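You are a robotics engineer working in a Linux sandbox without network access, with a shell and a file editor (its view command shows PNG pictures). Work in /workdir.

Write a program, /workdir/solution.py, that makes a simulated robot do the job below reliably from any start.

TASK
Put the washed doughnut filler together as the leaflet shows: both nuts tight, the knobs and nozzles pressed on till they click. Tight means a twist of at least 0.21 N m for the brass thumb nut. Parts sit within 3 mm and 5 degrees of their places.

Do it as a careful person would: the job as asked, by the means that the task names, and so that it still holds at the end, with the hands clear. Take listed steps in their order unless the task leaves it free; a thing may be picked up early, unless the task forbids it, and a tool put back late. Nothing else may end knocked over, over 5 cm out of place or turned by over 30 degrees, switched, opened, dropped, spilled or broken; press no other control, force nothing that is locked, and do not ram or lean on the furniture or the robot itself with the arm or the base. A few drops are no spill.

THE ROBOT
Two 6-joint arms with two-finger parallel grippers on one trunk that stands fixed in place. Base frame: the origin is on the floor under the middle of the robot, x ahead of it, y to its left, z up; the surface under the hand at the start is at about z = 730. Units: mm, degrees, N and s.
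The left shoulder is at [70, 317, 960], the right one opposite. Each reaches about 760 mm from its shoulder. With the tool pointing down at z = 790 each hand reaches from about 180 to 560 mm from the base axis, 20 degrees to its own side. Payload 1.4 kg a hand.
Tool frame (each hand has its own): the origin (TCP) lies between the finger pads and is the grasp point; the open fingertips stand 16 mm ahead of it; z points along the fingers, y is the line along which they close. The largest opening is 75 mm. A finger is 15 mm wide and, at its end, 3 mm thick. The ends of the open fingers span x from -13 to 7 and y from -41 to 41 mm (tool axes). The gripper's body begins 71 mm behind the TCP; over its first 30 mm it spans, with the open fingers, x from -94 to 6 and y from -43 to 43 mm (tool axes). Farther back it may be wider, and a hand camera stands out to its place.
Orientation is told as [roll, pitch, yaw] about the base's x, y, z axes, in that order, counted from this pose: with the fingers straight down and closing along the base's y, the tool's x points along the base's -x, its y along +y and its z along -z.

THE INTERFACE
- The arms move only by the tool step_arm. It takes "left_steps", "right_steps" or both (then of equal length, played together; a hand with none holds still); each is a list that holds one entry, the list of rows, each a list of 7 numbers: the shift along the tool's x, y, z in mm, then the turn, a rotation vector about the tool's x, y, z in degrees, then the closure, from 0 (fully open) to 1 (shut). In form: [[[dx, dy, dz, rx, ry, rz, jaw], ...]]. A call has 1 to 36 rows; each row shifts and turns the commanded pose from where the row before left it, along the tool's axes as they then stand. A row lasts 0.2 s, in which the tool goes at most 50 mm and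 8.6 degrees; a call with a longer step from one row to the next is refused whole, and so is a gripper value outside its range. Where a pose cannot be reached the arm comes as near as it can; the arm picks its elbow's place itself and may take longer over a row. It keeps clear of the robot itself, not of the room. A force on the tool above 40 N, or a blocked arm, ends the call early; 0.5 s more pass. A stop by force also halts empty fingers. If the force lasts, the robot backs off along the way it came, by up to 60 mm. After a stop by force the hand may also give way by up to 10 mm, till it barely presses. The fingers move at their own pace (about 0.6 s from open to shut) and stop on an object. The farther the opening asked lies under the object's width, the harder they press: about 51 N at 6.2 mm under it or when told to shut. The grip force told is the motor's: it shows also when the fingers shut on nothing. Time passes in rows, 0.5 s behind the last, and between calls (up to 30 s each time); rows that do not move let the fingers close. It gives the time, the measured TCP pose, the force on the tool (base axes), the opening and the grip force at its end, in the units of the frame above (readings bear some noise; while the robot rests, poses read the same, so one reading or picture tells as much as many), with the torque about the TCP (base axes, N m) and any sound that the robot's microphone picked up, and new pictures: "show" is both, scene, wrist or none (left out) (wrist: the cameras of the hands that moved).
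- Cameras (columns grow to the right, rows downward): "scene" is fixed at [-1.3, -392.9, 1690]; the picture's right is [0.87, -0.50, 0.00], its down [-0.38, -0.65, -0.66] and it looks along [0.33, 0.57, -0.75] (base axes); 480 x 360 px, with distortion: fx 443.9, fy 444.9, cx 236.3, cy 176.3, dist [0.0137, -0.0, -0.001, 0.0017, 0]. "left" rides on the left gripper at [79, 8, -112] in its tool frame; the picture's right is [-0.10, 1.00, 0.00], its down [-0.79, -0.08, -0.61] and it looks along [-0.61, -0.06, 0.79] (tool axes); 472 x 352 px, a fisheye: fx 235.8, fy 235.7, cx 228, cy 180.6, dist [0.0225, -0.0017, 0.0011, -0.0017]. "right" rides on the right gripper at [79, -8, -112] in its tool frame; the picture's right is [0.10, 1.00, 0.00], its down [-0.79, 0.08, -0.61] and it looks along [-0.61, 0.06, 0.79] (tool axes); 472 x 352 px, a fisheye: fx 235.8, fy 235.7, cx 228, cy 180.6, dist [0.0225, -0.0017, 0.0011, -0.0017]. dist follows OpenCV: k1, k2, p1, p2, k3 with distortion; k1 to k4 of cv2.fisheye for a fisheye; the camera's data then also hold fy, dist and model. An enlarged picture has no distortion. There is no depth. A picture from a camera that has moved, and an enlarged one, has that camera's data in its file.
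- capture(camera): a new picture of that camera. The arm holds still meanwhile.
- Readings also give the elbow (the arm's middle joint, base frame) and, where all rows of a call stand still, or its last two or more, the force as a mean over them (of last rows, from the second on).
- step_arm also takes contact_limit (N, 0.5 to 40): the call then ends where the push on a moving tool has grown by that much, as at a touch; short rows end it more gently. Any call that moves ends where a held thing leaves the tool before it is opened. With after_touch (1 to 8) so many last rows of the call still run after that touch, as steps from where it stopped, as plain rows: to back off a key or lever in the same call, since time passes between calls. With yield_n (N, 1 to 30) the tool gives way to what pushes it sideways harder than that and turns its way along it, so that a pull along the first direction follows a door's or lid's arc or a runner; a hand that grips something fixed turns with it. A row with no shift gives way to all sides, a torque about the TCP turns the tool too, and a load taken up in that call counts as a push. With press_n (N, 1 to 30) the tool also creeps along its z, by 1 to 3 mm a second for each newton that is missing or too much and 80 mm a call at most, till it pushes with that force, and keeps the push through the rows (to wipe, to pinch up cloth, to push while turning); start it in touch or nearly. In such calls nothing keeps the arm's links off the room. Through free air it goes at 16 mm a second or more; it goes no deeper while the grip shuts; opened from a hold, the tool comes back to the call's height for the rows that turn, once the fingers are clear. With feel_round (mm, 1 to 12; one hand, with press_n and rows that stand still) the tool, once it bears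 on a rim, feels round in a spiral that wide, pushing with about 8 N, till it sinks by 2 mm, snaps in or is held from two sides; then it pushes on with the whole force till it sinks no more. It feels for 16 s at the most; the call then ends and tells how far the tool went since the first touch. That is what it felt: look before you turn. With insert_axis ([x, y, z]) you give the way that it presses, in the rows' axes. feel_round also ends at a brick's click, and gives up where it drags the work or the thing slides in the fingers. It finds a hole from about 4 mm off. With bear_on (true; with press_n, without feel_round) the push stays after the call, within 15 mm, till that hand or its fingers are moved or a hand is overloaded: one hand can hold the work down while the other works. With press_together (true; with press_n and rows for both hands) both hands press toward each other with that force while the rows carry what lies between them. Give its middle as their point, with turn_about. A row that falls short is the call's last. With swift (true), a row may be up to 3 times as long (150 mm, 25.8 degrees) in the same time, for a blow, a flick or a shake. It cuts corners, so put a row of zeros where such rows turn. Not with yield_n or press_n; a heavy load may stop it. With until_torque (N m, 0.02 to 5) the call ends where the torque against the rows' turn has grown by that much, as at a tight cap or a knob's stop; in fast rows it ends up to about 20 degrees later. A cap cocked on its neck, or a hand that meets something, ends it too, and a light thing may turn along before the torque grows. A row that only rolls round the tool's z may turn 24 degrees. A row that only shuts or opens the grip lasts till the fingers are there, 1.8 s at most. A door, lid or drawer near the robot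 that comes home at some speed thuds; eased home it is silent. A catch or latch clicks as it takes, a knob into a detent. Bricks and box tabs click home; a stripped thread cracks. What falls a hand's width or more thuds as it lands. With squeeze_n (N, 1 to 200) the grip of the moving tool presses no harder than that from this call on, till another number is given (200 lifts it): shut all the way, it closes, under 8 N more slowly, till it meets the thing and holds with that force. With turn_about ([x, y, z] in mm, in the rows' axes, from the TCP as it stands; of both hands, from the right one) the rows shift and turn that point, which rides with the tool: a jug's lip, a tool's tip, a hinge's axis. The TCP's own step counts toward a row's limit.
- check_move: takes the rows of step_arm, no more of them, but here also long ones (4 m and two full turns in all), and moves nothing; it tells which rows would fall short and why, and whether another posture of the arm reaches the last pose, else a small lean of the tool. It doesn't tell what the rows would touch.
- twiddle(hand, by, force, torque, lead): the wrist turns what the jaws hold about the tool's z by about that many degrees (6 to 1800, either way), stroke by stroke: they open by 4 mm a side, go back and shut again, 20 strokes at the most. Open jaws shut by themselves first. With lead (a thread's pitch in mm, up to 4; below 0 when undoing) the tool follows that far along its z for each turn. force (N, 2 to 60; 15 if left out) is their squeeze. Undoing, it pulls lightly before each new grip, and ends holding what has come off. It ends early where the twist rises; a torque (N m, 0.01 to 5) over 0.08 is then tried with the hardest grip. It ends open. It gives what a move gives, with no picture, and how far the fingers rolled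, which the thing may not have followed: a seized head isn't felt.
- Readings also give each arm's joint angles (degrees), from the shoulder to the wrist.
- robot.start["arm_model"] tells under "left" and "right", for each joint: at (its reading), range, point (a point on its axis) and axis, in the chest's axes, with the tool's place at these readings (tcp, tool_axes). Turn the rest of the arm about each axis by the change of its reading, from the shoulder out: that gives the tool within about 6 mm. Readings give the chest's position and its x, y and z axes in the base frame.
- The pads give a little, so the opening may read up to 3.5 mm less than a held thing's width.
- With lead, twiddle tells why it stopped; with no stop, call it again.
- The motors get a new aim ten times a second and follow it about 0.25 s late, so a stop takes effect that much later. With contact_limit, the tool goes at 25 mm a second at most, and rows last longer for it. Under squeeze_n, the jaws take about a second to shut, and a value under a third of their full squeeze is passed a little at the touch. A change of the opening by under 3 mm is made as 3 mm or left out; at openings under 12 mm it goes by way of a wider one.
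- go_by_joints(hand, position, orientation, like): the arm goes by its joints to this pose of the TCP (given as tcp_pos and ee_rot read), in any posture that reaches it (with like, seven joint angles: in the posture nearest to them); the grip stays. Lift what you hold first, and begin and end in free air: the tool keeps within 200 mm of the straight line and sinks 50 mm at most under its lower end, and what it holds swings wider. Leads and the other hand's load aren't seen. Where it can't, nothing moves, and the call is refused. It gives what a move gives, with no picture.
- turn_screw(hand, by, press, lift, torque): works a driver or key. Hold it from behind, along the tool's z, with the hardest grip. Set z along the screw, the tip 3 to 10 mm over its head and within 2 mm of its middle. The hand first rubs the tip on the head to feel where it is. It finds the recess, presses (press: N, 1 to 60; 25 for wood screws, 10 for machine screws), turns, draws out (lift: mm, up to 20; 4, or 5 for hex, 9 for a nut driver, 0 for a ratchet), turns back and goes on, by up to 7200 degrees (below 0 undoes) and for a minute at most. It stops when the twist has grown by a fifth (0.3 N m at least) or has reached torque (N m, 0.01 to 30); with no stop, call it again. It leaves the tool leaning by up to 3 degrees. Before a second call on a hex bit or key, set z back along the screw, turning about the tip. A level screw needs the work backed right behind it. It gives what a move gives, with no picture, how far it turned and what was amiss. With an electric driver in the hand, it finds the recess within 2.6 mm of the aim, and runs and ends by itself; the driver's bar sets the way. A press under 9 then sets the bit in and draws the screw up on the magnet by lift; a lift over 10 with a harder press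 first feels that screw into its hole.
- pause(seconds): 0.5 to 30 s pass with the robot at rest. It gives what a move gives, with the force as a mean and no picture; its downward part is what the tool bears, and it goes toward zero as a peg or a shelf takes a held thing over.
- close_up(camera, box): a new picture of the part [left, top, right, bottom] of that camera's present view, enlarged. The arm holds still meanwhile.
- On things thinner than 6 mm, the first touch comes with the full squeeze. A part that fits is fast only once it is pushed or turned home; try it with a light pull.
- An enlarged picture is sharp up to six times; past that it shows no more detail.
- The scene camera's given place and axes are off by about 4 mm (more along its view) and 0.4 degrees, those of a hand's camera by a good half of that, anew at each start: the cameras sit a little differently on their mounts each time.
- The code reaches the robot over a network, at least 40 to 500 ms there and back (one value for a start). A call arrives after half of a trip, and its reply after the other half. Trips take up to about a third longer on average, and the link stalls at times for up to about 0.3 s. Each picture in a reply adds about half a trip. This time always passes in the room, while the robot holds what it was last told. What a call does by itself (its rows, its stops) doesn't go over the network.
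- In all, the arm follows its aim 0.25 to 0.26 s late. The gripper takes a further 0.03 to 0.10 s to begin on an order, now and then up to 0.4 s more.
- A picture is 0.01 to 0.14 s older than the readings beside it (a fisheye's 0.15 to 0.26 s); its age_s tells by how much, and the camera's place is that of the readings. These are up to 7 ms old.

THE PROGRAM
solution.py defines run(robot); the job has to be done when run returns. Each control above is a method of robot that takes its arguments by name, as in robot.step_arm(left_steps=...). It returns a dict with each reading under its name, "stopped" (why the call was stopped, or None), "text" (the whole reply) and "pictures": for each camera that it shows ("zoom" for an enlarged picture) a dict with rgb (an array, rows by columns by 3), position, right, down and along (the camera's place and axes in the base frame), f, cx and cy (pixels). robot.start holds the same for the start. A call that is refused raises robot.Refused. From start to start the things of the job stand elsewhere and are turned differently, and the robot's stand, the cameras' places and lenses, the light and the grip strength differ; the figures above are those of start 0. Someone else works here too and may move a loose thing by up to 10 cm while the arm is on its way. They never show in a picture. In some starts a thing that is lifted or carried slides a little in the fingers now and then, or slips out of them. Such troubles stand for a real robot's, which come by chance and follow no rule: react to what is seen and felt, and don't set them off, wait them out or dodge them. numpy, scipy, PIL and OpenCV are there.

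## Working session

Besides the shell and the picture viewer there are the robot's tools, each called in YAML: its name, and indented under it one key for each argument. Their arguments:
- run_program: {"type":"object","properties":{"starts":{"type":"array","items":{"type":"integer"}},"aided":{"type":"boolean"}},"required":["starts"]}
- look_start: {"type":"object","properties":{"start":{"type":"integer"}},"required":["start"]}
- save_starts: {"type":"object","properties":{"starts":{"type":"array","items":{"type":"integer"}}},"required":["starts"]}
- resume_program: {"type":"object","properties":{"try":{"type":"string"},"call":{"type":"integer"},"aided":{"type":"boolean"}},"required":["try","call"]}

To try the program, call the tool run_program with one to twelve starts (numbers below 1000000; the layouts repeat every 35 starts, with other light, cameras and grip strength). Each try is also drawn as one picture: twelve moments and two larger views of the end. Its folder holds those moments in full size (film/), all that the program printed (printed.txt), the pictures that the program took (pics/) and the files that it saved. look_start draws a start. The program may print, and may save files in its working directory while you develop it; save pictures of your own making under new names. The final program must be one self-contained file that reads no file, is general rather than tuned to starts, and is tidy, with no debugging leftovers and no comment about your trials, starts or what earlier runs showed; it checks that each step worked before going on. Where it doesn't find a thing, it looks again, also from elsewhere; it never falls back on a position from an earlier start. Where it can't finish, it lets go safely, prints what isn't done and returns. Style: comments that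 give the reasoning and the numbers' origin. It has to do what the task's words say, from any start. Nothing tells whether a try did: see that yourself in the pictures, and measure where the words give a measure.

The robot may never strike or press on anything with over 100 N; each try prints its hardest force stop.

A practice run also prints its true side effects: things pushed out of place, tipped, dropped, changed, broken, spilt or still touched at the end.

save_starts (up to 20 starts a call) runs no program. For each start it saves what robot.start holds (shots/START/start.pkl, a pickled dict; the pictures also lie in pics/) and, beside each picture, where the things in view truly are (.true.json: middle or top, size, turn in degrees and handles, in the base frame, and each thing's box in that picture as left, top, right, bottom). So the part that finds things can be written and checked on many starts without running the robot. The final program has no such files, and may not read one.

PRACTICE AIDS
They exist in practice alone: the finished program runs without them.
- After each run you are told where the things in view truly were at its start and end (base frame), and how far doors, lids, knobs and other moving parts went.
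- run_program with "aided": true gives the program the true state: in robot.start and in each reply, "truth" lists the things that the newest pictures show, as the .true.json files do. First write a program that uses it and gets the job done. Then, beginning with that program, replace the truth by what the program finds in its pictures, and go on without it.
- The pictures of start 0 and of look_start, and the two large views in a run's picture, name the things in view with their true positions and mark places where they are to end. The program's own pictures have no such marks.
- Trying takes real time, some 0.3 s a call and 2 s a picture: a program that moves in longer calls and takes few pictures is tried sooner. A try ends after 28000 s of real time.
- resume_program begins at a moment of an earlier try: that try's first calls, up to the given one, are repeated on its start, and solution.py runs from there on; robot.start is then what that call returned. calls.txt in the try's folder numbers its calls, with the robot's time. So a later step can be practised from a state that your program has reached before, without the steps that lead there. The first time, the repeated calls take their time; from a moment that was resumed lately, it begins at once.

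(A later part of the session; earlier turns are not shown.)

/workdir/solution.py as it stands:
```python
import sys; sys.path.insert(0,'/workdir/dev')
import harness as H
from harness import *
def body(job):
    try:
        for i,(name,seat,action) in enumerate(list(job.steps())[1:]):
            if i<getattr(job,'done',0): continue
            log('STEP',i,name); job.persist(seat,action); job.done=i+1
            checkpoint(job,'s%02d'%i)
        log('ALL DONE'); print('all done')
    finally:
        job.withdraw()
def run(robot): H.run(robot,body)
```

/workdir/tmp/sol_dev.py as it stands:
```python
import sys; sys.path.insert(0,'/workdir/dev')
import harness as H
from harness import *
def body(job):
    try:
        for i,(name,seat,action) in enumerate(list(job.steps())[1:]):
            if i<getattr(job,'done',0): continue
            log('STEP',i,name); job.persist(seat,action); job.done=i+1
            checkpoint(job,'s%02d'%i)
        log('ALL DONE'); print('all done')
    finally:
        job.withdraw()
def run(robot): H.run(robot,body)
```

View /workdir/tmp/s.png

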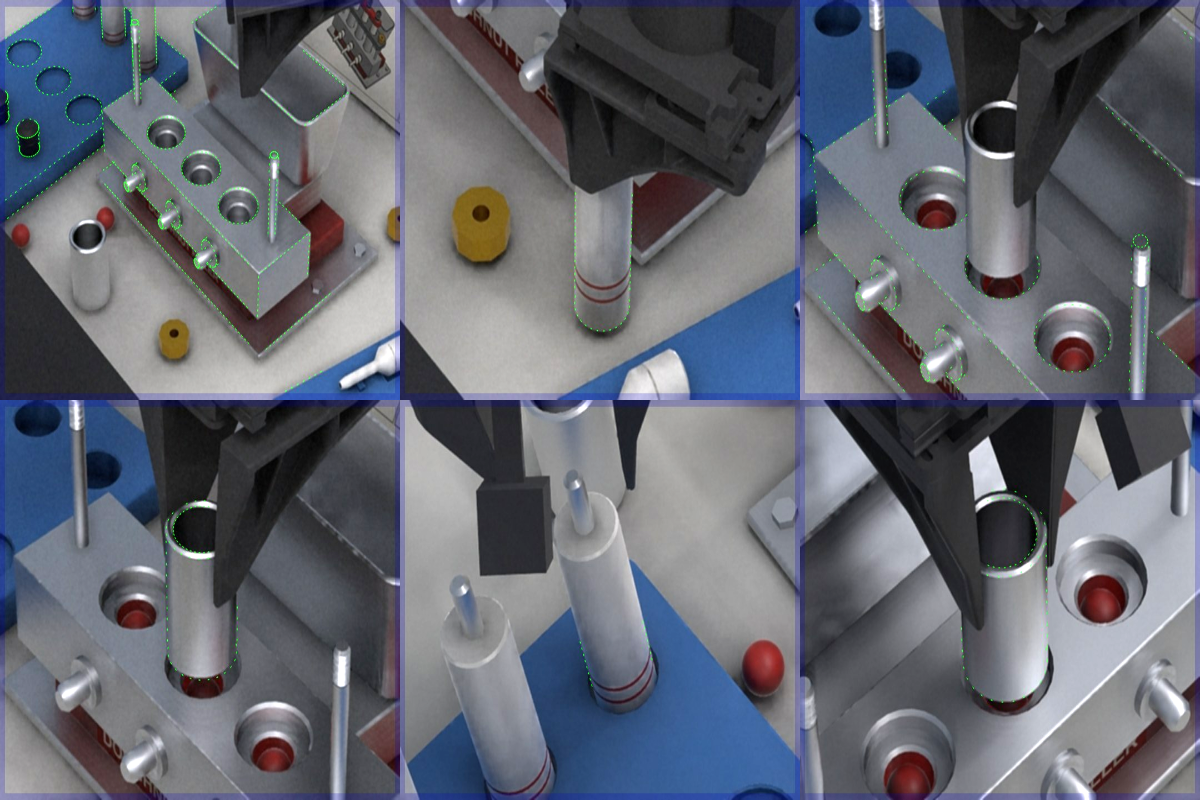

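```bash
cd /workdir && cp tmp/sol_dev.py solution.py && rm -rf tmp/src_049 && cp -r src tmp/src_049
```

```text
(no output)
```

run_program:
  starts: [77,35,23,24,25,26,27,28,29,30,31,32]

```text
start 77: the program ran to its end; ended at 1233 s after 674 calls; force stops 0; side effects: none; picture: runs/049_start77/film.png
truly, at the start (base frame, mm): red valve ball middle [360.0, 233.0, 739.0], turned -17.0 degrees; steel barrel middle [347.0, 302.0, 760.0], turned 48.0 degrees; white piston middle [563.0, 505.0, 796.0], turned -104.0 degrees; red valve ball middle [320.0, 211.0, 739.0], turned -47.0 degrees; steel barrel middle [665.0, 452.0, 748.0], turned -105.0 degrees; white piston middle [550.0, 452.0, 796.0], turned -104.0 degrees; red valve ball middle [249.0, 396.0, 739.0], turned 85.0 degrees; steel barrel middle [610.0, 168.0, 760.0], turned 7.0 degrees; white piston middle [537.0, 398.0, 796.0], turned -104.0 degrees; grey clamp plate middle [419.0, -81.0, 760.0], turned -1.0 degrees; red press bar middle [417.0, -149.0, 760.0], turned -1.0 degrees; black knob middle [403.0, 545.0, 763.0], turned -104.0 degrees; white nozzle middle [326.0, -6.0, 750.0], turned -91.0 degrees; black knob middle [390.0, 492.0, 762.0], turned -104.0 degrees; white nozzle middle [327.0, 49.0, 750.0], turned -91.0 degrees; black knob middle [377.0, 439.0, 762.0], turned -104.0 degrees
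truly, at the end (base frame, mm): steel barrel middle [424.0, 225.0, 827.0], turned -45.0 degrees; white piston middle [234.0, 196.0, 744.0], turned 25.0 degrees; steel barrel middle [425.0, 170.0, 827.0], turned 106.0 degrees; white piston middle [550.0, 452.0, 796.0], turned -104.0 degrees; steel barrel middle [425.0, 280.0, 827.0], turned 90.0 degrees; white piston middle [535.0, 399.0, 796.0], turned -89.0 degrees; grey clamp plate middle [425.0, 225.0, 859.0], turned -90.0 degrees; red press bar middle [417.0, -149.0, 760.0], turned -1.0 degrees; black knob middle [403.0, 545.0, 763.0], turned -104.0 degrees; white nozzle middle [326.0, -6.0, 750.0], turned -91.0 degrees; black knob middle [390.0, 492.0, 762.0], turned -104.0 degrees; white nozzle middle [327.0, 49.0, 750.0], turned -91.0 degrees; black knob middle [376.0, 439.0, 762.0], turned -104.0 degrees; white nozzle middle [462.0, 47.0, 750.0], turned -91.0 degrees; brass thumb nut middle [425.0, 327.0, 880.0], turned -36.0 degrees; brass thumb nut middle [578.0, 298.0, 738.0], turned 57.0 degrees
k_job.py", line 156, in make_room
    self.sweep(parts[self.chance.integers(len(parts))])
    ~~~~~~~~~~^^^^^^^^^^^^^^^^^^^^^^^^^^^^^^^^^^^^^^^^^
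  File "/workdir/src/k_job.py", line 222, in sweep
    self.scene.lose(part)
    ~~~~~~~~~~~~~~~^^^^^^
  File "/workdir/src/e_scene.py", line 50, in lose
    self.things.remove(part)
    ~~~~~~~~~~~~~~~~~~^^^^^^
ValueError: list.remove(x): x not in list

start 35: the program ran to its end; ended at 1578 s after 932 calls; force stops 0; side effects: none; picture: runs/049_start35/film.png
truly, at the start (base frame, mm): red valve ball middle [333.0, 684.0, 739.0], turned 103.0 degrees; steel barrel middle [405.0, 674.0, 760.0], turned 5.0 degrees; white piston middle [451.0, 578.0, 796.0], turned -92.0 degrees; red valve ball middle [489.0, 669.0, 739.0], turned -153.0 degrees; steel barrel middle [541.0, 325.0, 760.0], turned 101.0 degrees; white piston middle [449.0, 523.0, 796.0], turned -92.0 degrees; steel barrel middle [283.0, 666.0, 760.0], turned 23.0 degrees; white piston middle [448.0, 468.0, 796.0], turned -92.0 degrees; grey clamp plate middle [405.0, -45.0, 760.0], turned 0.0 degrees; red press bar middle [405.0, -113.0, 760.0], turned 0.0 degrees; black knob middle [286.0, 583.0, 763.0], turned -92.0 degrees; white nozzle middle [312.0, 29.0, 750.0], turned -90.0 degrees; black knob middle [284.0, 528.0, 762.0], turned -92.0 degrees; white nozzle middle [312.0, 84.0, 750.0], turned -90.0 degrees; black knob middle [283.0, 473.0, 762.0], turned -92.0 degrees; white nozzle middle [447.0, 83.0, 750.0], turned -90.0 degrees
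truly, at the end (base frame, mm): steel barrel middle [374.0, 330.0, 827.0], turned -140.0 degrees; white piston middle [374.0, 220.0, 861.0], turned -136.0 degrees; steel barrel middle [374.0, 220.0, 827.0], turned 146.0 degrees; white piston middle [374.0, 274.0, 861.0], turned -105.0 degrees; steel barrel middle [374.0, 274.0, 827.0], turned 18.0 degrees; white piston middle [374.0, 330.0, 860.0], turned 90.0 degrees; grey clamp plate middle [374.0, 276.0, 859.0], turned 90.0 degrees; red press bar middle [374.0, 275.0, 902.0], turned -90.0 degrees; black knob middle [374.0, 275.0, 921.0], turned -15.0 degrees; white nozzle middle [447.0, 83.0, 750.0], turned -90.0 degrees; black knob middle [374.0, 330.0, 921.0], turned -75.0 degrees; white nozzle middle [312.0, 84.0, 750.0], turned -90.0 degrees; black knob middle [374.0, 220.0, 921.0], turned -105.0 degrees; white nozzle middle [303.0, 275.0, 780.0], turned -90.0 degrees; brass thumb nut middle [375.0, 377.0, 873.0], turned 156.0 degrees; brass thumb nut middle [375.0, 173.0, 873.0], turned 170.0 degrees

  File "/workdir/src/k_job.py", line 282, in clear_hand
    arm.glide(arm.first_free(np.array([self.aim(arm, self.above(seat, height)) for height in heights])))
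    ~~~~~~~~~^^^^^^^^^^^^^^^^^^^^^^^^^^^^^^^^^^^^^^^^^^^^^^^^^^^^^^^^^^^^^^^^^^^^^^^^^^^^^^^^^^^^^^^^^^^
  File "/workdir/src/f_arm.py", line 303, in glide
    raise Mishap("a pose is out of reach")
harness.Mishap: a pose is out of reach

start 23: the program ran to its end; ended at 1585 s after 909 calls; force stops 0; side effects: none; picture: runs/049_start23/film.png
truly, at the start (base frame, mm): red valve ball middle [312.0, 661.0, 739.0], turned 28.0 degrees; steel barrel middle [230.0, 653.0, 760.0], turned 147.0 degrees; white piston middle [585.0, 559.0, 796.0], turned -91.0 degrees; red valve ball middle [295.0, 369.0, 739.0], turned 34.0 degrees; steel barrel middle [559.0, 645.0, 760.0], turned 178.0 degrees; white piston middle [585.0, 504.0, 796.0], turned -91.0 degrees; red valve ball middle [355.0, 232.0, 739.0], turned -122.0 degrees; steel barrel middle [278.0, 271.0, 760.0], turned 106.0 degrees; white piston middle [584.0, 449.0, 796.0], turned -91.0 degrees; grey clamp plate middle [416.0, -45.0, 760.0], turned 5.0 degrees; red press bar middle [423.0, -113.0, 760.0], turned 5.0 degrees; black knob middle [420.0, 561.0, 763.0], turned -91.0 degrees; white nozzle middle [316.0, 19.0, 750.0], turned -85.0 degrees; black knob middle [420.0, 506.0, 762.0], turned -91.0 degrees; white nozzle middle [311.0, 74.0, 750.0], turned -85.0 degrees; black knob middle [419.0, 451.0, 762.0], turned -91.0 degrees
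truly, at the end (base frame, mm): steel barrel middle [424.0, 275.0, 827.0], turned 147.0 degrees; white piston middle [425.0, 220.0, 861.0], turned -61.0 degrees; steel barrel middle [425.0, 220.0, 827.0], turned 177.0 degrees; white piston middle [425.0, 330.0, 860.0], turned 1.0 degrees; steel barrel middle [425.0, 330.0, 827.0], turned -179.0 degrees; white piston middle [425.0, 275.0, 860.0], turned -45.0 degrees; grey clamp plate middle [424.0, 276.0, 859.0], turned 90.0 degrees; red press bar middle [425.0, 276.0, 902.0], turned -90.0 degrees; black knob middle [425.0, 275.0, 921.0], turned -30.0 degrees; white nozzle middle [353.0, 330.0, 780.0], turned -89.0 degrees; black knob middle [425.0, 330.0, 921.0], turned -30.0 degrees; white nozzle middle [353.0, 220.0, 780.0], turned -89.0 degrees; black knob middle [425.0, 220.0, 921.0], turned -105.0 degrees; white nozzle middle [353.0, 275.0, 780.0], turned -90.0 degrees; brass thumb nut middle [425.0, 377.0, 873.0], turned -98.0 degrees; brass thumb nut middle [425.0, 173.0, 873.0], turned 67.0 degrees
all done

start 24: the program ran to its end; ended at 2066 s after 987 calls; force stops 0; side effects: none; picture: runs/049_start24/film.png
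truly, at the start (base frame, mm): red valve ball middle [231.0, 543.0, 739.0], turned 51.0 degrees; steel barrel middle [262.0, 680.0, 747.0], turned 6.0 degrees; white piston middle [514.0, 594.0, 796.0], turned -89.0 degrees; red valve ball middle [460.0, 683.0, 739.0], turned 82.0 degrees; steel barrel middle [607.0, 559.0, 760.0], turned -35.0 degrees; white piston middle [515.0, 539.0, 796.0], turned -89.0 degrees; red valve ball middle [324.0, 327.0, 739.0], turned -6.0 degrees; steel barrel middle [502.0, 394.0, 766.0], turned 141.0 degrees; white piston middle [516.0, 484.0, 796.0], turned -89.0 degrees; grey clamp plate middle [389.0, -15.0, 760.0], turned 2.0 degrees; red press bar middle [391.0, -83.0, 760.0], turned 2.0 degrees; black knob middle [349.0, 591.0, 763.0], turned -89.0 degrees; white nozzle middle [293.0, 56.0, 750.0], turned -88.0 degrees; black knob middle [350.0, 536.0, 762.0], turned -89.0 degrees; white nozzle middle [291.0, 111.0, 750.0], turned -88.0 degrees; black knob middle [351.0, 481.0, 762.0], turned -89.0 degrees
truly, at the end (base frame, mm): steel barrel middle [425.0, 220.0, 827.0], turned -135.0 degrees; white piston middle [425.0, 220.0, 861.0], turned -120.0 degrees; steel barrel middle [424.0, 275.0, 827.0], turned -5.0 degrees; white piston middle [425.0, 330.0, 860.0], turned -75.0 degrees; steel barrel middle [425.0, 330.0, 827.0], turned -145.0 degrees; white piston middle [424.0, 275.0, 860.0], turned -135.0 degrees; grey clamp plate middle [425.0, 275.0, 859.0], turned 90.0 degrees; red press bar middle [425.0, 275.0, 902.0], turned -90.0 degrees; black knob middle [424.0, 275.0, 921.0], turned -75.0 degrees; white nozzle middle [353.0, 275.0, 780.0], turned -90.0 degrees; black knob middle [425.0, 330.0, 921.0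], turned 0.0 degrees; white nozzle middle [353.0, 330.0, 780.0], turned -90.0 degrees; black knob middle [425.0, 220.0, 921.0], turned -60.0 degrees; white nozzle middle [353.0, 220.0, 780.0], turned -84.0 degrees; brass thumb nut middle [425.0, 173.0, 873.0], turned -112.0 degrees; brass thumb nut middle [425.0, 377.0, 873.0], turned -98.0 degrees
all done

start 25: the program ran to its end; ended at 1785 s after 1022 calls; force stops 0; side effects: none; picture: runs/049_start25/film.png
truly, at the start (base frame, mm): red valve ball middle [233.0, 343.0, 739.0], turned -174.0 degrees; steel barrel middle [565.0, 337.0, 760.0], turned -97.0 degrees; white piston middle [451.0, 531.0, 796.0], turned -87.0 degrees; red valve ball middle [429.0, 374.0, 739.0], turned -54.0 degrees; steel barrel middle [512.0, 609.0, 760.0], turned 28.0 degrees; white piston middle [454.0, 476.0, 796.0], turned -87.0 degrees; red valve ball middle [310.0, 302.0, 739.0], turned -166.0 degrees; steel barrel middle [256.0, 253.0, 760.0], turned -97.0 degrees; white piston middle [457.0, 421.0, 796.0], turned -87.0 degrees; grey clamp plate middle [329.0, -107.0, 760.0], turned -13.0 degrees; red press bar middle [314.0, -173.0, 760.0], turned -13.0 degrees; black knob middle [286.0, 522.0, 763.0], turned -87.0 degrees; white nozzle middle [255.0, -14.0, 750.0], turned -103.0 degrees; black knob middle [289.0, 467.0, 762.0], turned -87.0 degrees; white nozzle middle [267.0, 40.0, 750.0], turned -103.0 degrees; black knob middle [292.0, 412.0, 762.0], turned -87.0 degrees
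truly, at the end (base frame, mm): steel barrel middle [374.0, 280.0, 827.0], turned -88.0 degrees; white piston middle [375.0, 225.0, 860.0], turned 29.0 degrees; steel barrel middle [375.0, 170.0, 827.0], turned 7.0 degrees; white piston middle [374.0, 280.0, 860.0], turned 30.0 degrees; steel barrel middle [374.0, 226.0, 827.0], turned -22.0 degrees; white piston middle [375.0, 170.0, 861.0], turned 14.0 degrees; grey clamp plate middle [375.0, 225.0, 859.0], turned -90.0 degrees; red press bar middle [375.0, 225.0, 902.0], turned -90.0 degrees; black knob middle [374.0, 280.0, 921.0], turned -30.0 degrees; white nozzle middle [303.0, 280.0, 780.0], turned -89.0 degrees; black knob middle [375.0, 225.0, 921.0], turned -45.0 degrees; white nozzle middle [303.0, 170.0, 781.0], turned -90.0 degrees; black knob middle [375.0, 170.0, 921.0], turned -60.0 degrees; white nozzle middle [303.0, 225.0, 781.0], turned -90.0 degrees; brass thumb nut middle [375.0, 123.0, 873.0], turned 58.0 degrees; brass thumb nut middle [375.0, 327.0, 873.0], turned 45.0 degrees
all done

start 26: the program ran to its end; ended at 1822 s after 969 calls; force stops 0; side effects: none; picture: runs/049_start26/film.png
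truly, at the start (base frame, mm): red valve ball middle [340.0, 400.0, 739.0], turned 67.0 degrees; steel barrel middle [270.0, 641.0, 760.0], turned -8.0 degrees; white piston middle [570.0, 585.0, 796.0], turned -90.0 degrees; red valve ball middle [554.0, 645.0, 739.0], turned 120.0 degrees; steel barrel middle [359.0, 320.0, 760.0], turned -1.0 degrees; white piston middle [570.0, 530.0, 796.0], turned -90.0 degrees; steel barrel middle [354.0, 376.0, 760.0], turned -29.0 degrees; white piston middle [570.0, 475.0, 796.0], turned -90.0 degrees; grey clamp plate middle [450.0, -44.0, 760.0], turned 0.0 degrees; red press bar middle [450.0, -112.0, 760.0], turned 0.0 degrees; black knob middle [405.0, 585.0, 763.0], turned -90.0 degrees; white nozzle middle [357.0, 30.0, 750.0], turned -90.0 degrees; black knob middle [405.0, 530.0, 762.0], turned -90.0 degrees; white nozzle middle [357.0, 85.0, 750.0], turned -90.0 degrees; black knob middle [405.0, 475.0, 762.0], turned -90.0 degrees; white nozzle middle [492.0, 85.0, 750.0], turned -90.0 degrees
truly, at the end (base frame, mm): steel barrel middle [474.0, 220.0, 827.0], turned -23.0 degrees; white piston middle [474.0, 220.0, 861.0], turned -180.0 degrees; steel barrel middle [474.0, 330.0, 827.0], turned -105.0 degrees; white piston middle [474.0, 275.0, 860.0], turned 178.0 degrees; steel barrel middle [474.0, 274.0, 827.0], turned 74.0 degrees; white piston middle [474.0, 331.0, 860.0], turned -167.0 degrees; grey clamp plate middle [474.0, 276.0, 859.0], turned -90.0 degrees; red press bar middle [474.0, 275.0, 902.0], turned -90.0 degrees; black knob middle [474.0, 275.0, 921.0], turned -45.0 degrees; white nozzle middle [403.0, 220.0, 780.0], turned -90.0 degrees; black knob middle [474.0, 331.0, 921.0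], turned -89.0 degrees; white nozzle middle [403.0, 330.0, 780.0], turned -89.0 degrees; black knob middle [474.0, 220.0, 921.0], turned -120.0 degrees; white nozzle middle [403.0, 275.0, 780.0], turned -90.0 degrees; brass thumb nut middle [475.0, 377.0, 873.0], turned 92.0 degrees; brass thumb nut middle [475.0, 173.0, 873.0], turned -127.0 degrees
all done

start 27: the program ran to its end; ended at 1673 s after 895 calls; force stops 0; side effects: none; picture: runs/049_start27/film.png
truly, at the start (base frame, mm): red valve ball middle [245.0, 431.0, 739.0], turned 169.0 degrees; steel barrel middle [569.0, 338.0, 760.0], turned -32.0 degrees; white piston middle [573.0, 576.0, 796.0], turned -84.0 degrees; red valve ball middle [298.0, 270.0, 739.0], turned -14.0 degrees; steel barrel middle [238.0, 586.0, 760.0], turned 60.0 degrees; white piston middle [578.0, 521.0, 796.0], turned -84.0 degrees; red valve ball middle [458.0, 650.0, 739.0], turned -5.0 degrees; steel barrel middle [263.0, 376.0, 760.0], turned -64.0 degrees; white piston middle [584.0, 466.0, 796.0], turned -84.0 degrees; grey clamp plate middle [437.0, -60.0, 760.0], turned 0.0 degrees; red press bar middle [438.0, -128.0, 760.0], turned 0.0 degrees; black knob middle [409.0, 558.0, 763.0], turned -84.0 degrees; white nozzle middle [343.0, 13.0, 750.0], turned -90.0 degrees; black knob middle [414.0, 504.0, 762.0], turned -84.0 degrees; white nozzle middle [343.0, 68.0, 750.0], turned -90.0 degrees; black knob middle [420.0, 449.0, 762.0], turned -84.0 degrees
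truly, at the end (base frame, mm): steel barrel middle [424.0, 220.0, 827.0], turned 3.0 degrees; white piston middle [425.0, 221.0, 861.0], turned -46.0 degrees; steel barrel middle [425.0, 275.0, 827.0], turned 60.0 degrees; white piston middle [424.0, 329.0, 860.0], turned -1.0 degrees; steel barrel middle [424.0, 329.0, 827.0], turned 12.0 degrees; white piston middle [425.0, 274.0, 860.0], turned -45.0 degrees; grey clamp plate middle [424.0, 275.0, 859.0], turned -90.0 degrees; red press bar middle [424.0, 275.0, 902.0], turned -90.0 degrees; black knob middle [424.0, 329.0, 921.0], turned -30.0 degrees; white nozzle middle [353.0, 330.0, 780.0], turned -90.0 degrees; black knob middle [425.0, 274.0, 921.0], turned -15.0 degrees; white nozzle middle [353.0, 220.0, 780.0], turned -90.0 degrees; black knob middle [425.0, 221.0, 921.0], turned -105.0 degrees; white nozzle middle [353.0, 275.0, 780.0], turned -90.0 degrees; brass thumb nut middle [425.0, 173.0, 873.0], turned -20.0 degrees; brass thumb nut middle [425.0, 377.0, 873.0], turned 10.0 degrees
all done

start 28: the program ran to its end; ended at 2653 s after 1314 calls; force stops 0; side effects: none; picture: runs/049_start28/film.png
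truly, at the start (base frame, mm): red valve ball middle [582.0, 573.0, 739.0], turned 100.0 degrees; steel barrel middle [223.0, 626.0, 760.0], turned -11.0 degrees; white piston middle [520.0, 585.0, 796.0], turned -90.0 degrees; red valve ball middle [341.0, 269.0, 739.0], turned -179.0 degrees; steel barrel middle [324.0, 650.0, 760.0], turned 0.0 degrees; white piston middle [520.0, 530.0, 796.0], turned -90.0 degrees; red valve ball middle [569.0, 638.0, 739.0], turned -171.0 degrees; steel barrel middle [591.0, 298.0, 760.0], turned -173.0 degrees; white piston middle [520.0, 475.0, 796.0], turned -90.0 degrees; grey clamp plate middle [475.0, -26.0, 760.0], turned 9.0 degrees; red press bar middle [485.0, -93.0, 760.0], turned 9.0 degrees; black knob middle [355.0, 585.0, 763.0], turned -90.0 degrees; white nozzle middle [371.0, 33.0, 750.0], turned -81.0 degrees; black knob middle [355.0, 530.0, 762.0], turned -90.0 degrees; white nozzle middle [363.0, 88.0, 750.0], turned -81.0 degrees; black knob middle [355.0, 475.0, 762.0], turned -90.0 degrees
truly, at the end (base frame, mm): steel barrel middle [425.0, 330.0, 827.0], turned -61.0 degrees; white piston middle [425.0, 220.0, 861.0], turned -105.0 degrees; steel barrel middle [425.0, 275.0, 827.0], turned -88.0 degrees; white piston middle [425.0, 330.0, 860.0], turned -29.0 degrees; steel barrel middle [424.0, 220.0, 827.0], turned -118.0 degrees; white piston middle [424.0, 275.0, 860.0], turned 99.0 degrees; grey clamp plate middle [424.0, 275.0, 859.0], turned -90.0 degrees; red press bar middle [425.0, 275.0, 902.0], turned -90.0 degrees; black knob middle [425.0, 330.0, 921.0], turned 75.0 degrees; white nozzle middle [353.0, 330.0, 780.0], turned -90.0 degrees; black knob middle [425.0, 220.0, 921.0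], turned 89.0 degrees; white nozzle middle [353.0, 275.0, 780.0], turned -90.0 degrees; black knob middle [424.0, 275.0, 921.0], turned -90.0 degrees; white nozzle middle [353.0, 220.0, 780.0], turned -90.0 degrees; brass thumb nut middle [425.0, 173.0, 873.0], turned 58.0 degrees; brass thumb nut middle [425.0, 377.0, 873.0], turned 118.0 degrees
all done

start 29: the program ran to its end; ended at 1731 s after 870 calls; force stops 0; side effects: none; picture: runs/049_start29/film.png
truly, at the start (base frame, mm): red valve ball middle [442.0, 665.0, 739.0], turned 70.0 degrees; steel barrel middle [536.0, 422.0, 760.0], turned -114.0 degrees; white piston middle [481.0, 592.0, 796.0], turned -91.0 degrees; red valve ball middle [526.0, 354.0, 739.0], turned 139.0 degrees; steel barrel middle [363.0, 652.0, 760.0], turned -60.0 degrees; white piston middle [479.0, 537.0, 796.0], turned -91.0 degrees; red valve ball middle [562.0, 556.0, 739.0], turned -121.0 degrees; steel barrel middle [315.0, 398.0, 760.0], turned -45.0 degrees; white piston middle [478.0, 482.0, 796.0], turned -91.0 degrees; grey clamp plate middle [373.0, -18.0, 760.0], turned -2.0 degrees; red press bar middle [371.0, -85.0, 760.0], turned -2.0 degrees; black knob middle [316.0, 596.0, 763.0], turned -91.0 degrees; white nozzle middle [282.0, 60.0, 750.0], turned -92.0 degrees; black knob middle [314.0, 541.0, 762.0], turned -91.0 degrees; white nozzle middle [284.0, 115.0, 750.0], turned -92.0 degrees; black knob middle [313.0, 486.0, 762.0], turned -91.0 degrees
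truly, at the end (base frame, mm): steel barrel middle [374.0, 329.0, 827.0], turned -40.0 degrees; white piston middle [374.0, 220.0, 861.0], turned -90.0 degrees; steel barrel middle [374.0, 220.0, 827.0], turned -150.0 degrees; white piston middle [374.0, 329.0, 860.0], turned -1.0 degrees; steel barrel middle [374.0, 274.0, 827.0], turned -165.0 degrees; white piston middle [374.0, 274.0, 861.0], turned -121.0 degrees; grey clamp plate middle [374.0, 275.0, 859.0], turned 90.0 degrees; red press bar middle [374.0, 275.0, 902.0], turned -90.0 degrees; black knob middle [374.0, 220.0, 921.0], turned -15.0 degrees; white nozzle middle [303.0, 330.0, 780.0], turned -90.0 degrees; black knob middle [374.0, 329.0, 921.0], turned 0.0 degrees; white nozzle middle [303.0, 219.0, 780.0], turned -91.0 degrees; black knob middle [374.0, 274.0, 921.0], turned 15.0 degrees; white nozzle middle [303.0, 275.0, 780.0], turned -90.0 degrees; brass thumb nut middle [375.0, 173.0, 873.0], turned -57.0 degrees; short mould end middle [261.0, -318.0, 775.0], turned 0.0 degrees
all done

start 30: the program ran to its end; ended at 1040 s after 495 calls; force stops 0; side effects: none; picture: runs/049_start30/film.png
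truly, at the start (base frame, mm): red valve ball middle [239.0, 333.0, 739.0], turned -99.0 degrees; steel barrel middle [566.0, 418.0, 760.0], turned -66.0 degrees; white piston middle [520.0, 585.0, 796.0], turned -90.0 degrees; red valve ball middle [610.0, 584.0, 739.0], turned -89.0 degrees; steel barrel middle [225.0, 637.0, 760.0], turned 168.0 degrees; white piston middle [520.0, 530.0, 796.0], turned -90.0 degrees; red valve ball middle [326.0, 262.0, 739.0], turned -157.0 degrees; steel barrel middle [588.0, 491.0, 760.0], turned -161.0 degrees; white piston middle [520.0, 475.0, 796.0], turned -90.0 degrees; grey clamp plate middle [361.0, -34.0, 760.0], turned -2.0 degrees; red press bar middle [358.0, -102.0, 760.0], turned -2.0 degrees; black knob middle [355.0, 585.0, 763.0], turned -90.0 degrees; white nozzle middle [271.0, 44.0, 750.0], turned -92.0 degrees; black knob middle [355.0, 530.0, 762.0], turned -90.0 degrees; white nozzle middle [273.0, 99.0, 750.0], turned -92.0 degrees; black knob middle [355.0, 475.0, 762.0], turned -90.0 degrees
truly, at the end (base frame, mm): steel barrel middle [424.0, 330.0, 827.0], turned -80.0 degrees; white piston middle [354.0, 156.0, 790.0], turned 136.0 degrees; steel barrel middle [424.0, 275.0, 827.0], turned 167.0 degrees; white piston middle [520.0, 530.0, 796.0], turned -90.0 degrees; steel barrel middle [424.0, 221.0, 827.0], turned -163.0 degrees; white piston middle [520.0, 475.0, 796.0], turned -90.0 degrees; grey clamp plate middle [424.0, 275.0, 859.0], turned 90.0 degrees; red press bar middle [358.0, -102.0, 760.0], turned -2.0 degrees; white nozzle middle [271.0, 44.0, 750.0], turned -92.0 degrees; black knob middle [355.0, 530.0, 762.0], turned -90.0 degrees; white nozzle middle [273.0, 99.0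, 750.0], turned -92.0 degrees; black knob middle [355.0, 475.0, 762.0], turned -90.0 degrees; white nozzle middle [408.0, 93.0, 750.0], turned -92.0 degrees; brass thumb nut middle [425.0, 377.0, 880.0], turned -54.0 degrees; brass thumb nut middle [565.0, 190.0, 738.0], turned -115.0 degrees; short mould end middle [311.0, -318.0, 775.0], turned 0.0 degrees
im, shunned)
    ~~~~~~~~~~~~~~^^^^^^^^^^^^^^^^^^^^^^
  File "/workdir/src/k_job.py", line 156, in make_room
    self.sweep(parts[self.chance.integers(len(parts))])
    ~~~~~~~~~~^^^^^^^^^^^^^^^^^^^^^^^^^^^^^^^^^^^^^^^^^
  File "/workdir/src/k_job.py", line 210, in sweep
    raise Mishap(f"the {part.kind.name} lies where it cannot be got at")
harness.Mishap: the nut lies where it cannot be got at

start 31: the program ran to its end; ended at 614 s after 290 calls; force stops 0; side effects: none; picture: runs/049_start31/film.png
truly, at the start (base frame, mm): red valve ball middle [294.0, 667.0, 739.0], turned -40.0 degrees; steel barrel middle [516.0, 428.0, 761.0], turned 160.0 degrees; white piston middle [570.0, 585.0, 796.0], turned -90.0 degrees; red valve ball middle [272.0, 350.0, 739.0], turned 174.0 degrees; steel barrel middle [532.0, 660.0, 760.0], turned 60.0 degrees; white piston middle [570.0, 530.0, 796.0], turned -90.0 degrees; red valve ball middle [652.0, 310.0, 739.0], turned 38.0 degrees; steel barrel middle [646.0, 395.0, 760.0], turned -62.0 degrees; white piston middle [570.0, 475.0, 796.0], turned -90.0 degrees; grey clamp plate middle [484.0, -49.0, 760.0], turned 2.0 degrees; red press bar middle [486.0, -117.0, 760.0], turned 2.0 degrees; black knob middle [405.0, 585.0, 763.0], turned -90.0 degrees; white nozzle middle [387.0, 21.0, 750.0], turned -88.0 degrees; black knob middle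 [405.0, 530.0, 762.0], turned -90.0 degrees; white nozzle middle [385.0, 76.0, 750.0], turned -88.0 degrees; black knob middle [405.0, 475.0, 762.0], turned -90.0 degrees
truly, at the end (base frame, mm): red valve ball middle [475.0, 330.0, 786.0], turned 65.0 degrees; steel barrel middle [516.0, 428.0, 761.0], turned 160.0 degrees; white piston middle [570.0, 585.0, 796.0], turned -90.0 degrees; steel barrel middle [532.0, 660.0, 760.0], turned 60.0 degrees; white piston middle [570.0, 530.0, 796.0], turned -90.0 degrees; red valve ball middle [644.0, 186.0, 739.0], turned 19.0 degrees; steel barrel middle [646.0, 395.0, 760.0], turned -62.0 degrees; white piston middle [570.0, 475.0, 796.0], turned -59.0 degrees; grey clamp plate middle [484.0, -49.0, 760.0], turned 2.0 degrees; red press bar middle [486.0, -117.0, 760.0], turned 2.0 degrees; black knob middle [405.0, 585.0, 763.0], turned -90.0 degrees; white nozzle middle [387.0, 21.0, 750.0], turned -88.0 degrees; black knob middle [405.0, 530.0, 762.0], turned -90.0 degrees; white nozzle middle [385.0, 76.0, 750.0], turned -88.0 degrees; black knob middle [405.0, 475.0, 762.0], turned -90.0 degrees; white nozzle middle [520.0, 81.0, 750.0], turned -88.0 degrees
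k_job.py", line 156, in make_room
    self.sweep(parts[self.chance.integers(len(parts))])
    ~~~~~~~~~~^^^^^^^^^^^^^^^^^^^^^^^^^^^^^^^^^^^^^^^^^
  File "/workdir/src/k_job.py", line 222, in sweep
    self.scene.lose(part)
    ~~~~~~~~~~~~~~~^^^^^^
  File "/workdir/src/e_scene.py", line 50, in lose
    self.things.remove(part)
    ~~~~~~~~~~~~~~~~~~^^^^^^
ValueError: list.remove(x): x not in list

start 32: the program ran to its end; ended at 1744 s after 936 calls; force stops 0; side effects: none; picture: runs/049_start32/film.png
truly, at the start (base frame, mm): red valve ball middle [364.0, 375.0, 739.0], turned -56.0 degrees; steel barrel middle [297.0, 324.0, 760.0], turned 150.0 degrees; white piston middle [501.0, 536.0, 796.0], turned -91.0 degrees; red valve ball middle [468.0, 616.0, 739.0], turned 157.0 degrees; steel barrel middle [278.0, 200.0, 760.0], turned -53.0 degrees; white piston middle [500.0, 481.0, 796.0], turned -91.0 degrees; red valve ball middle [220.0, 516.0, 739.0], turned -128.0 degrees; steel barrel middle [341.0, 133.0, 760.0], turned -48.0 degrees; white piston middle [500.0, 426.0, 796.0], turned -91.0 degrees; grey clamp plate middle [476.0, -115.0, 760.0], turned 4.0 degrees; red press bar middle [481.0, -183.0, 760.0], turned 4.0 degrees; black knob middle [336.0, 538.0, 763.0], turned -91.0 degrees; white nozzle middle [378.0, -47.0, 750.0], turned -86.0 degrees; black knob middle [335.0, 483.0, 762.0], turned -91.0 degrees; white nozzle middle [375.0, 8.0, 750.0], turned -86.0 degrees; black knob middle [335.0, 428.0, 762.0], turned -91.0 degrees
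truly, at the end (base frame, mm): steel barrel middle [424.0, 280.0, 827.0], turned -135.0 degrees; white piston middle [424.0, 280.0, 860.0], turned -45.0 degrees; steel barrel middle [424.0, 226.0, 827.0], turned 23.0 degrees; white piston middle [424.0, 170.0, 861.0], turned -48.0 degrees; steel barrel middle [424.0, 170.0, 827.0], turned 85.0 degrees; white piston middle [424.0, 226.0, 860.0], turned 0.0 degrees; grey clamp plate middle [424.0, 226.0, 859.0], turned -90.0 degrees; red press bar middle [424.0, 226.0, 902.0], turned -90.0 degrees; black knob middle [424.0, 226.0, 921.0], turned -75.0 degrees; white nozzle middle [353.0, 225.0, 780.0], turned -90.0 degrees; black knob middle [424.0, 280.0, 921.0], turned 0.0 degrees; white nozzle middle [353.0, 280.0, 780.0], turned -90.0 degrees; black knob middle [424.0, 170.0, 921.0], turned -45.0 degrees; white nozzle middle [353.0, 170.0, 780.0], turned 91.0 degrees; brass thumb nut middle [425.0, 123.0, 873.0], turned 13.0 degrees; brass thumb nut middle [425.0, 327.0, 873.0], turned 111.0 degrees
all done
```

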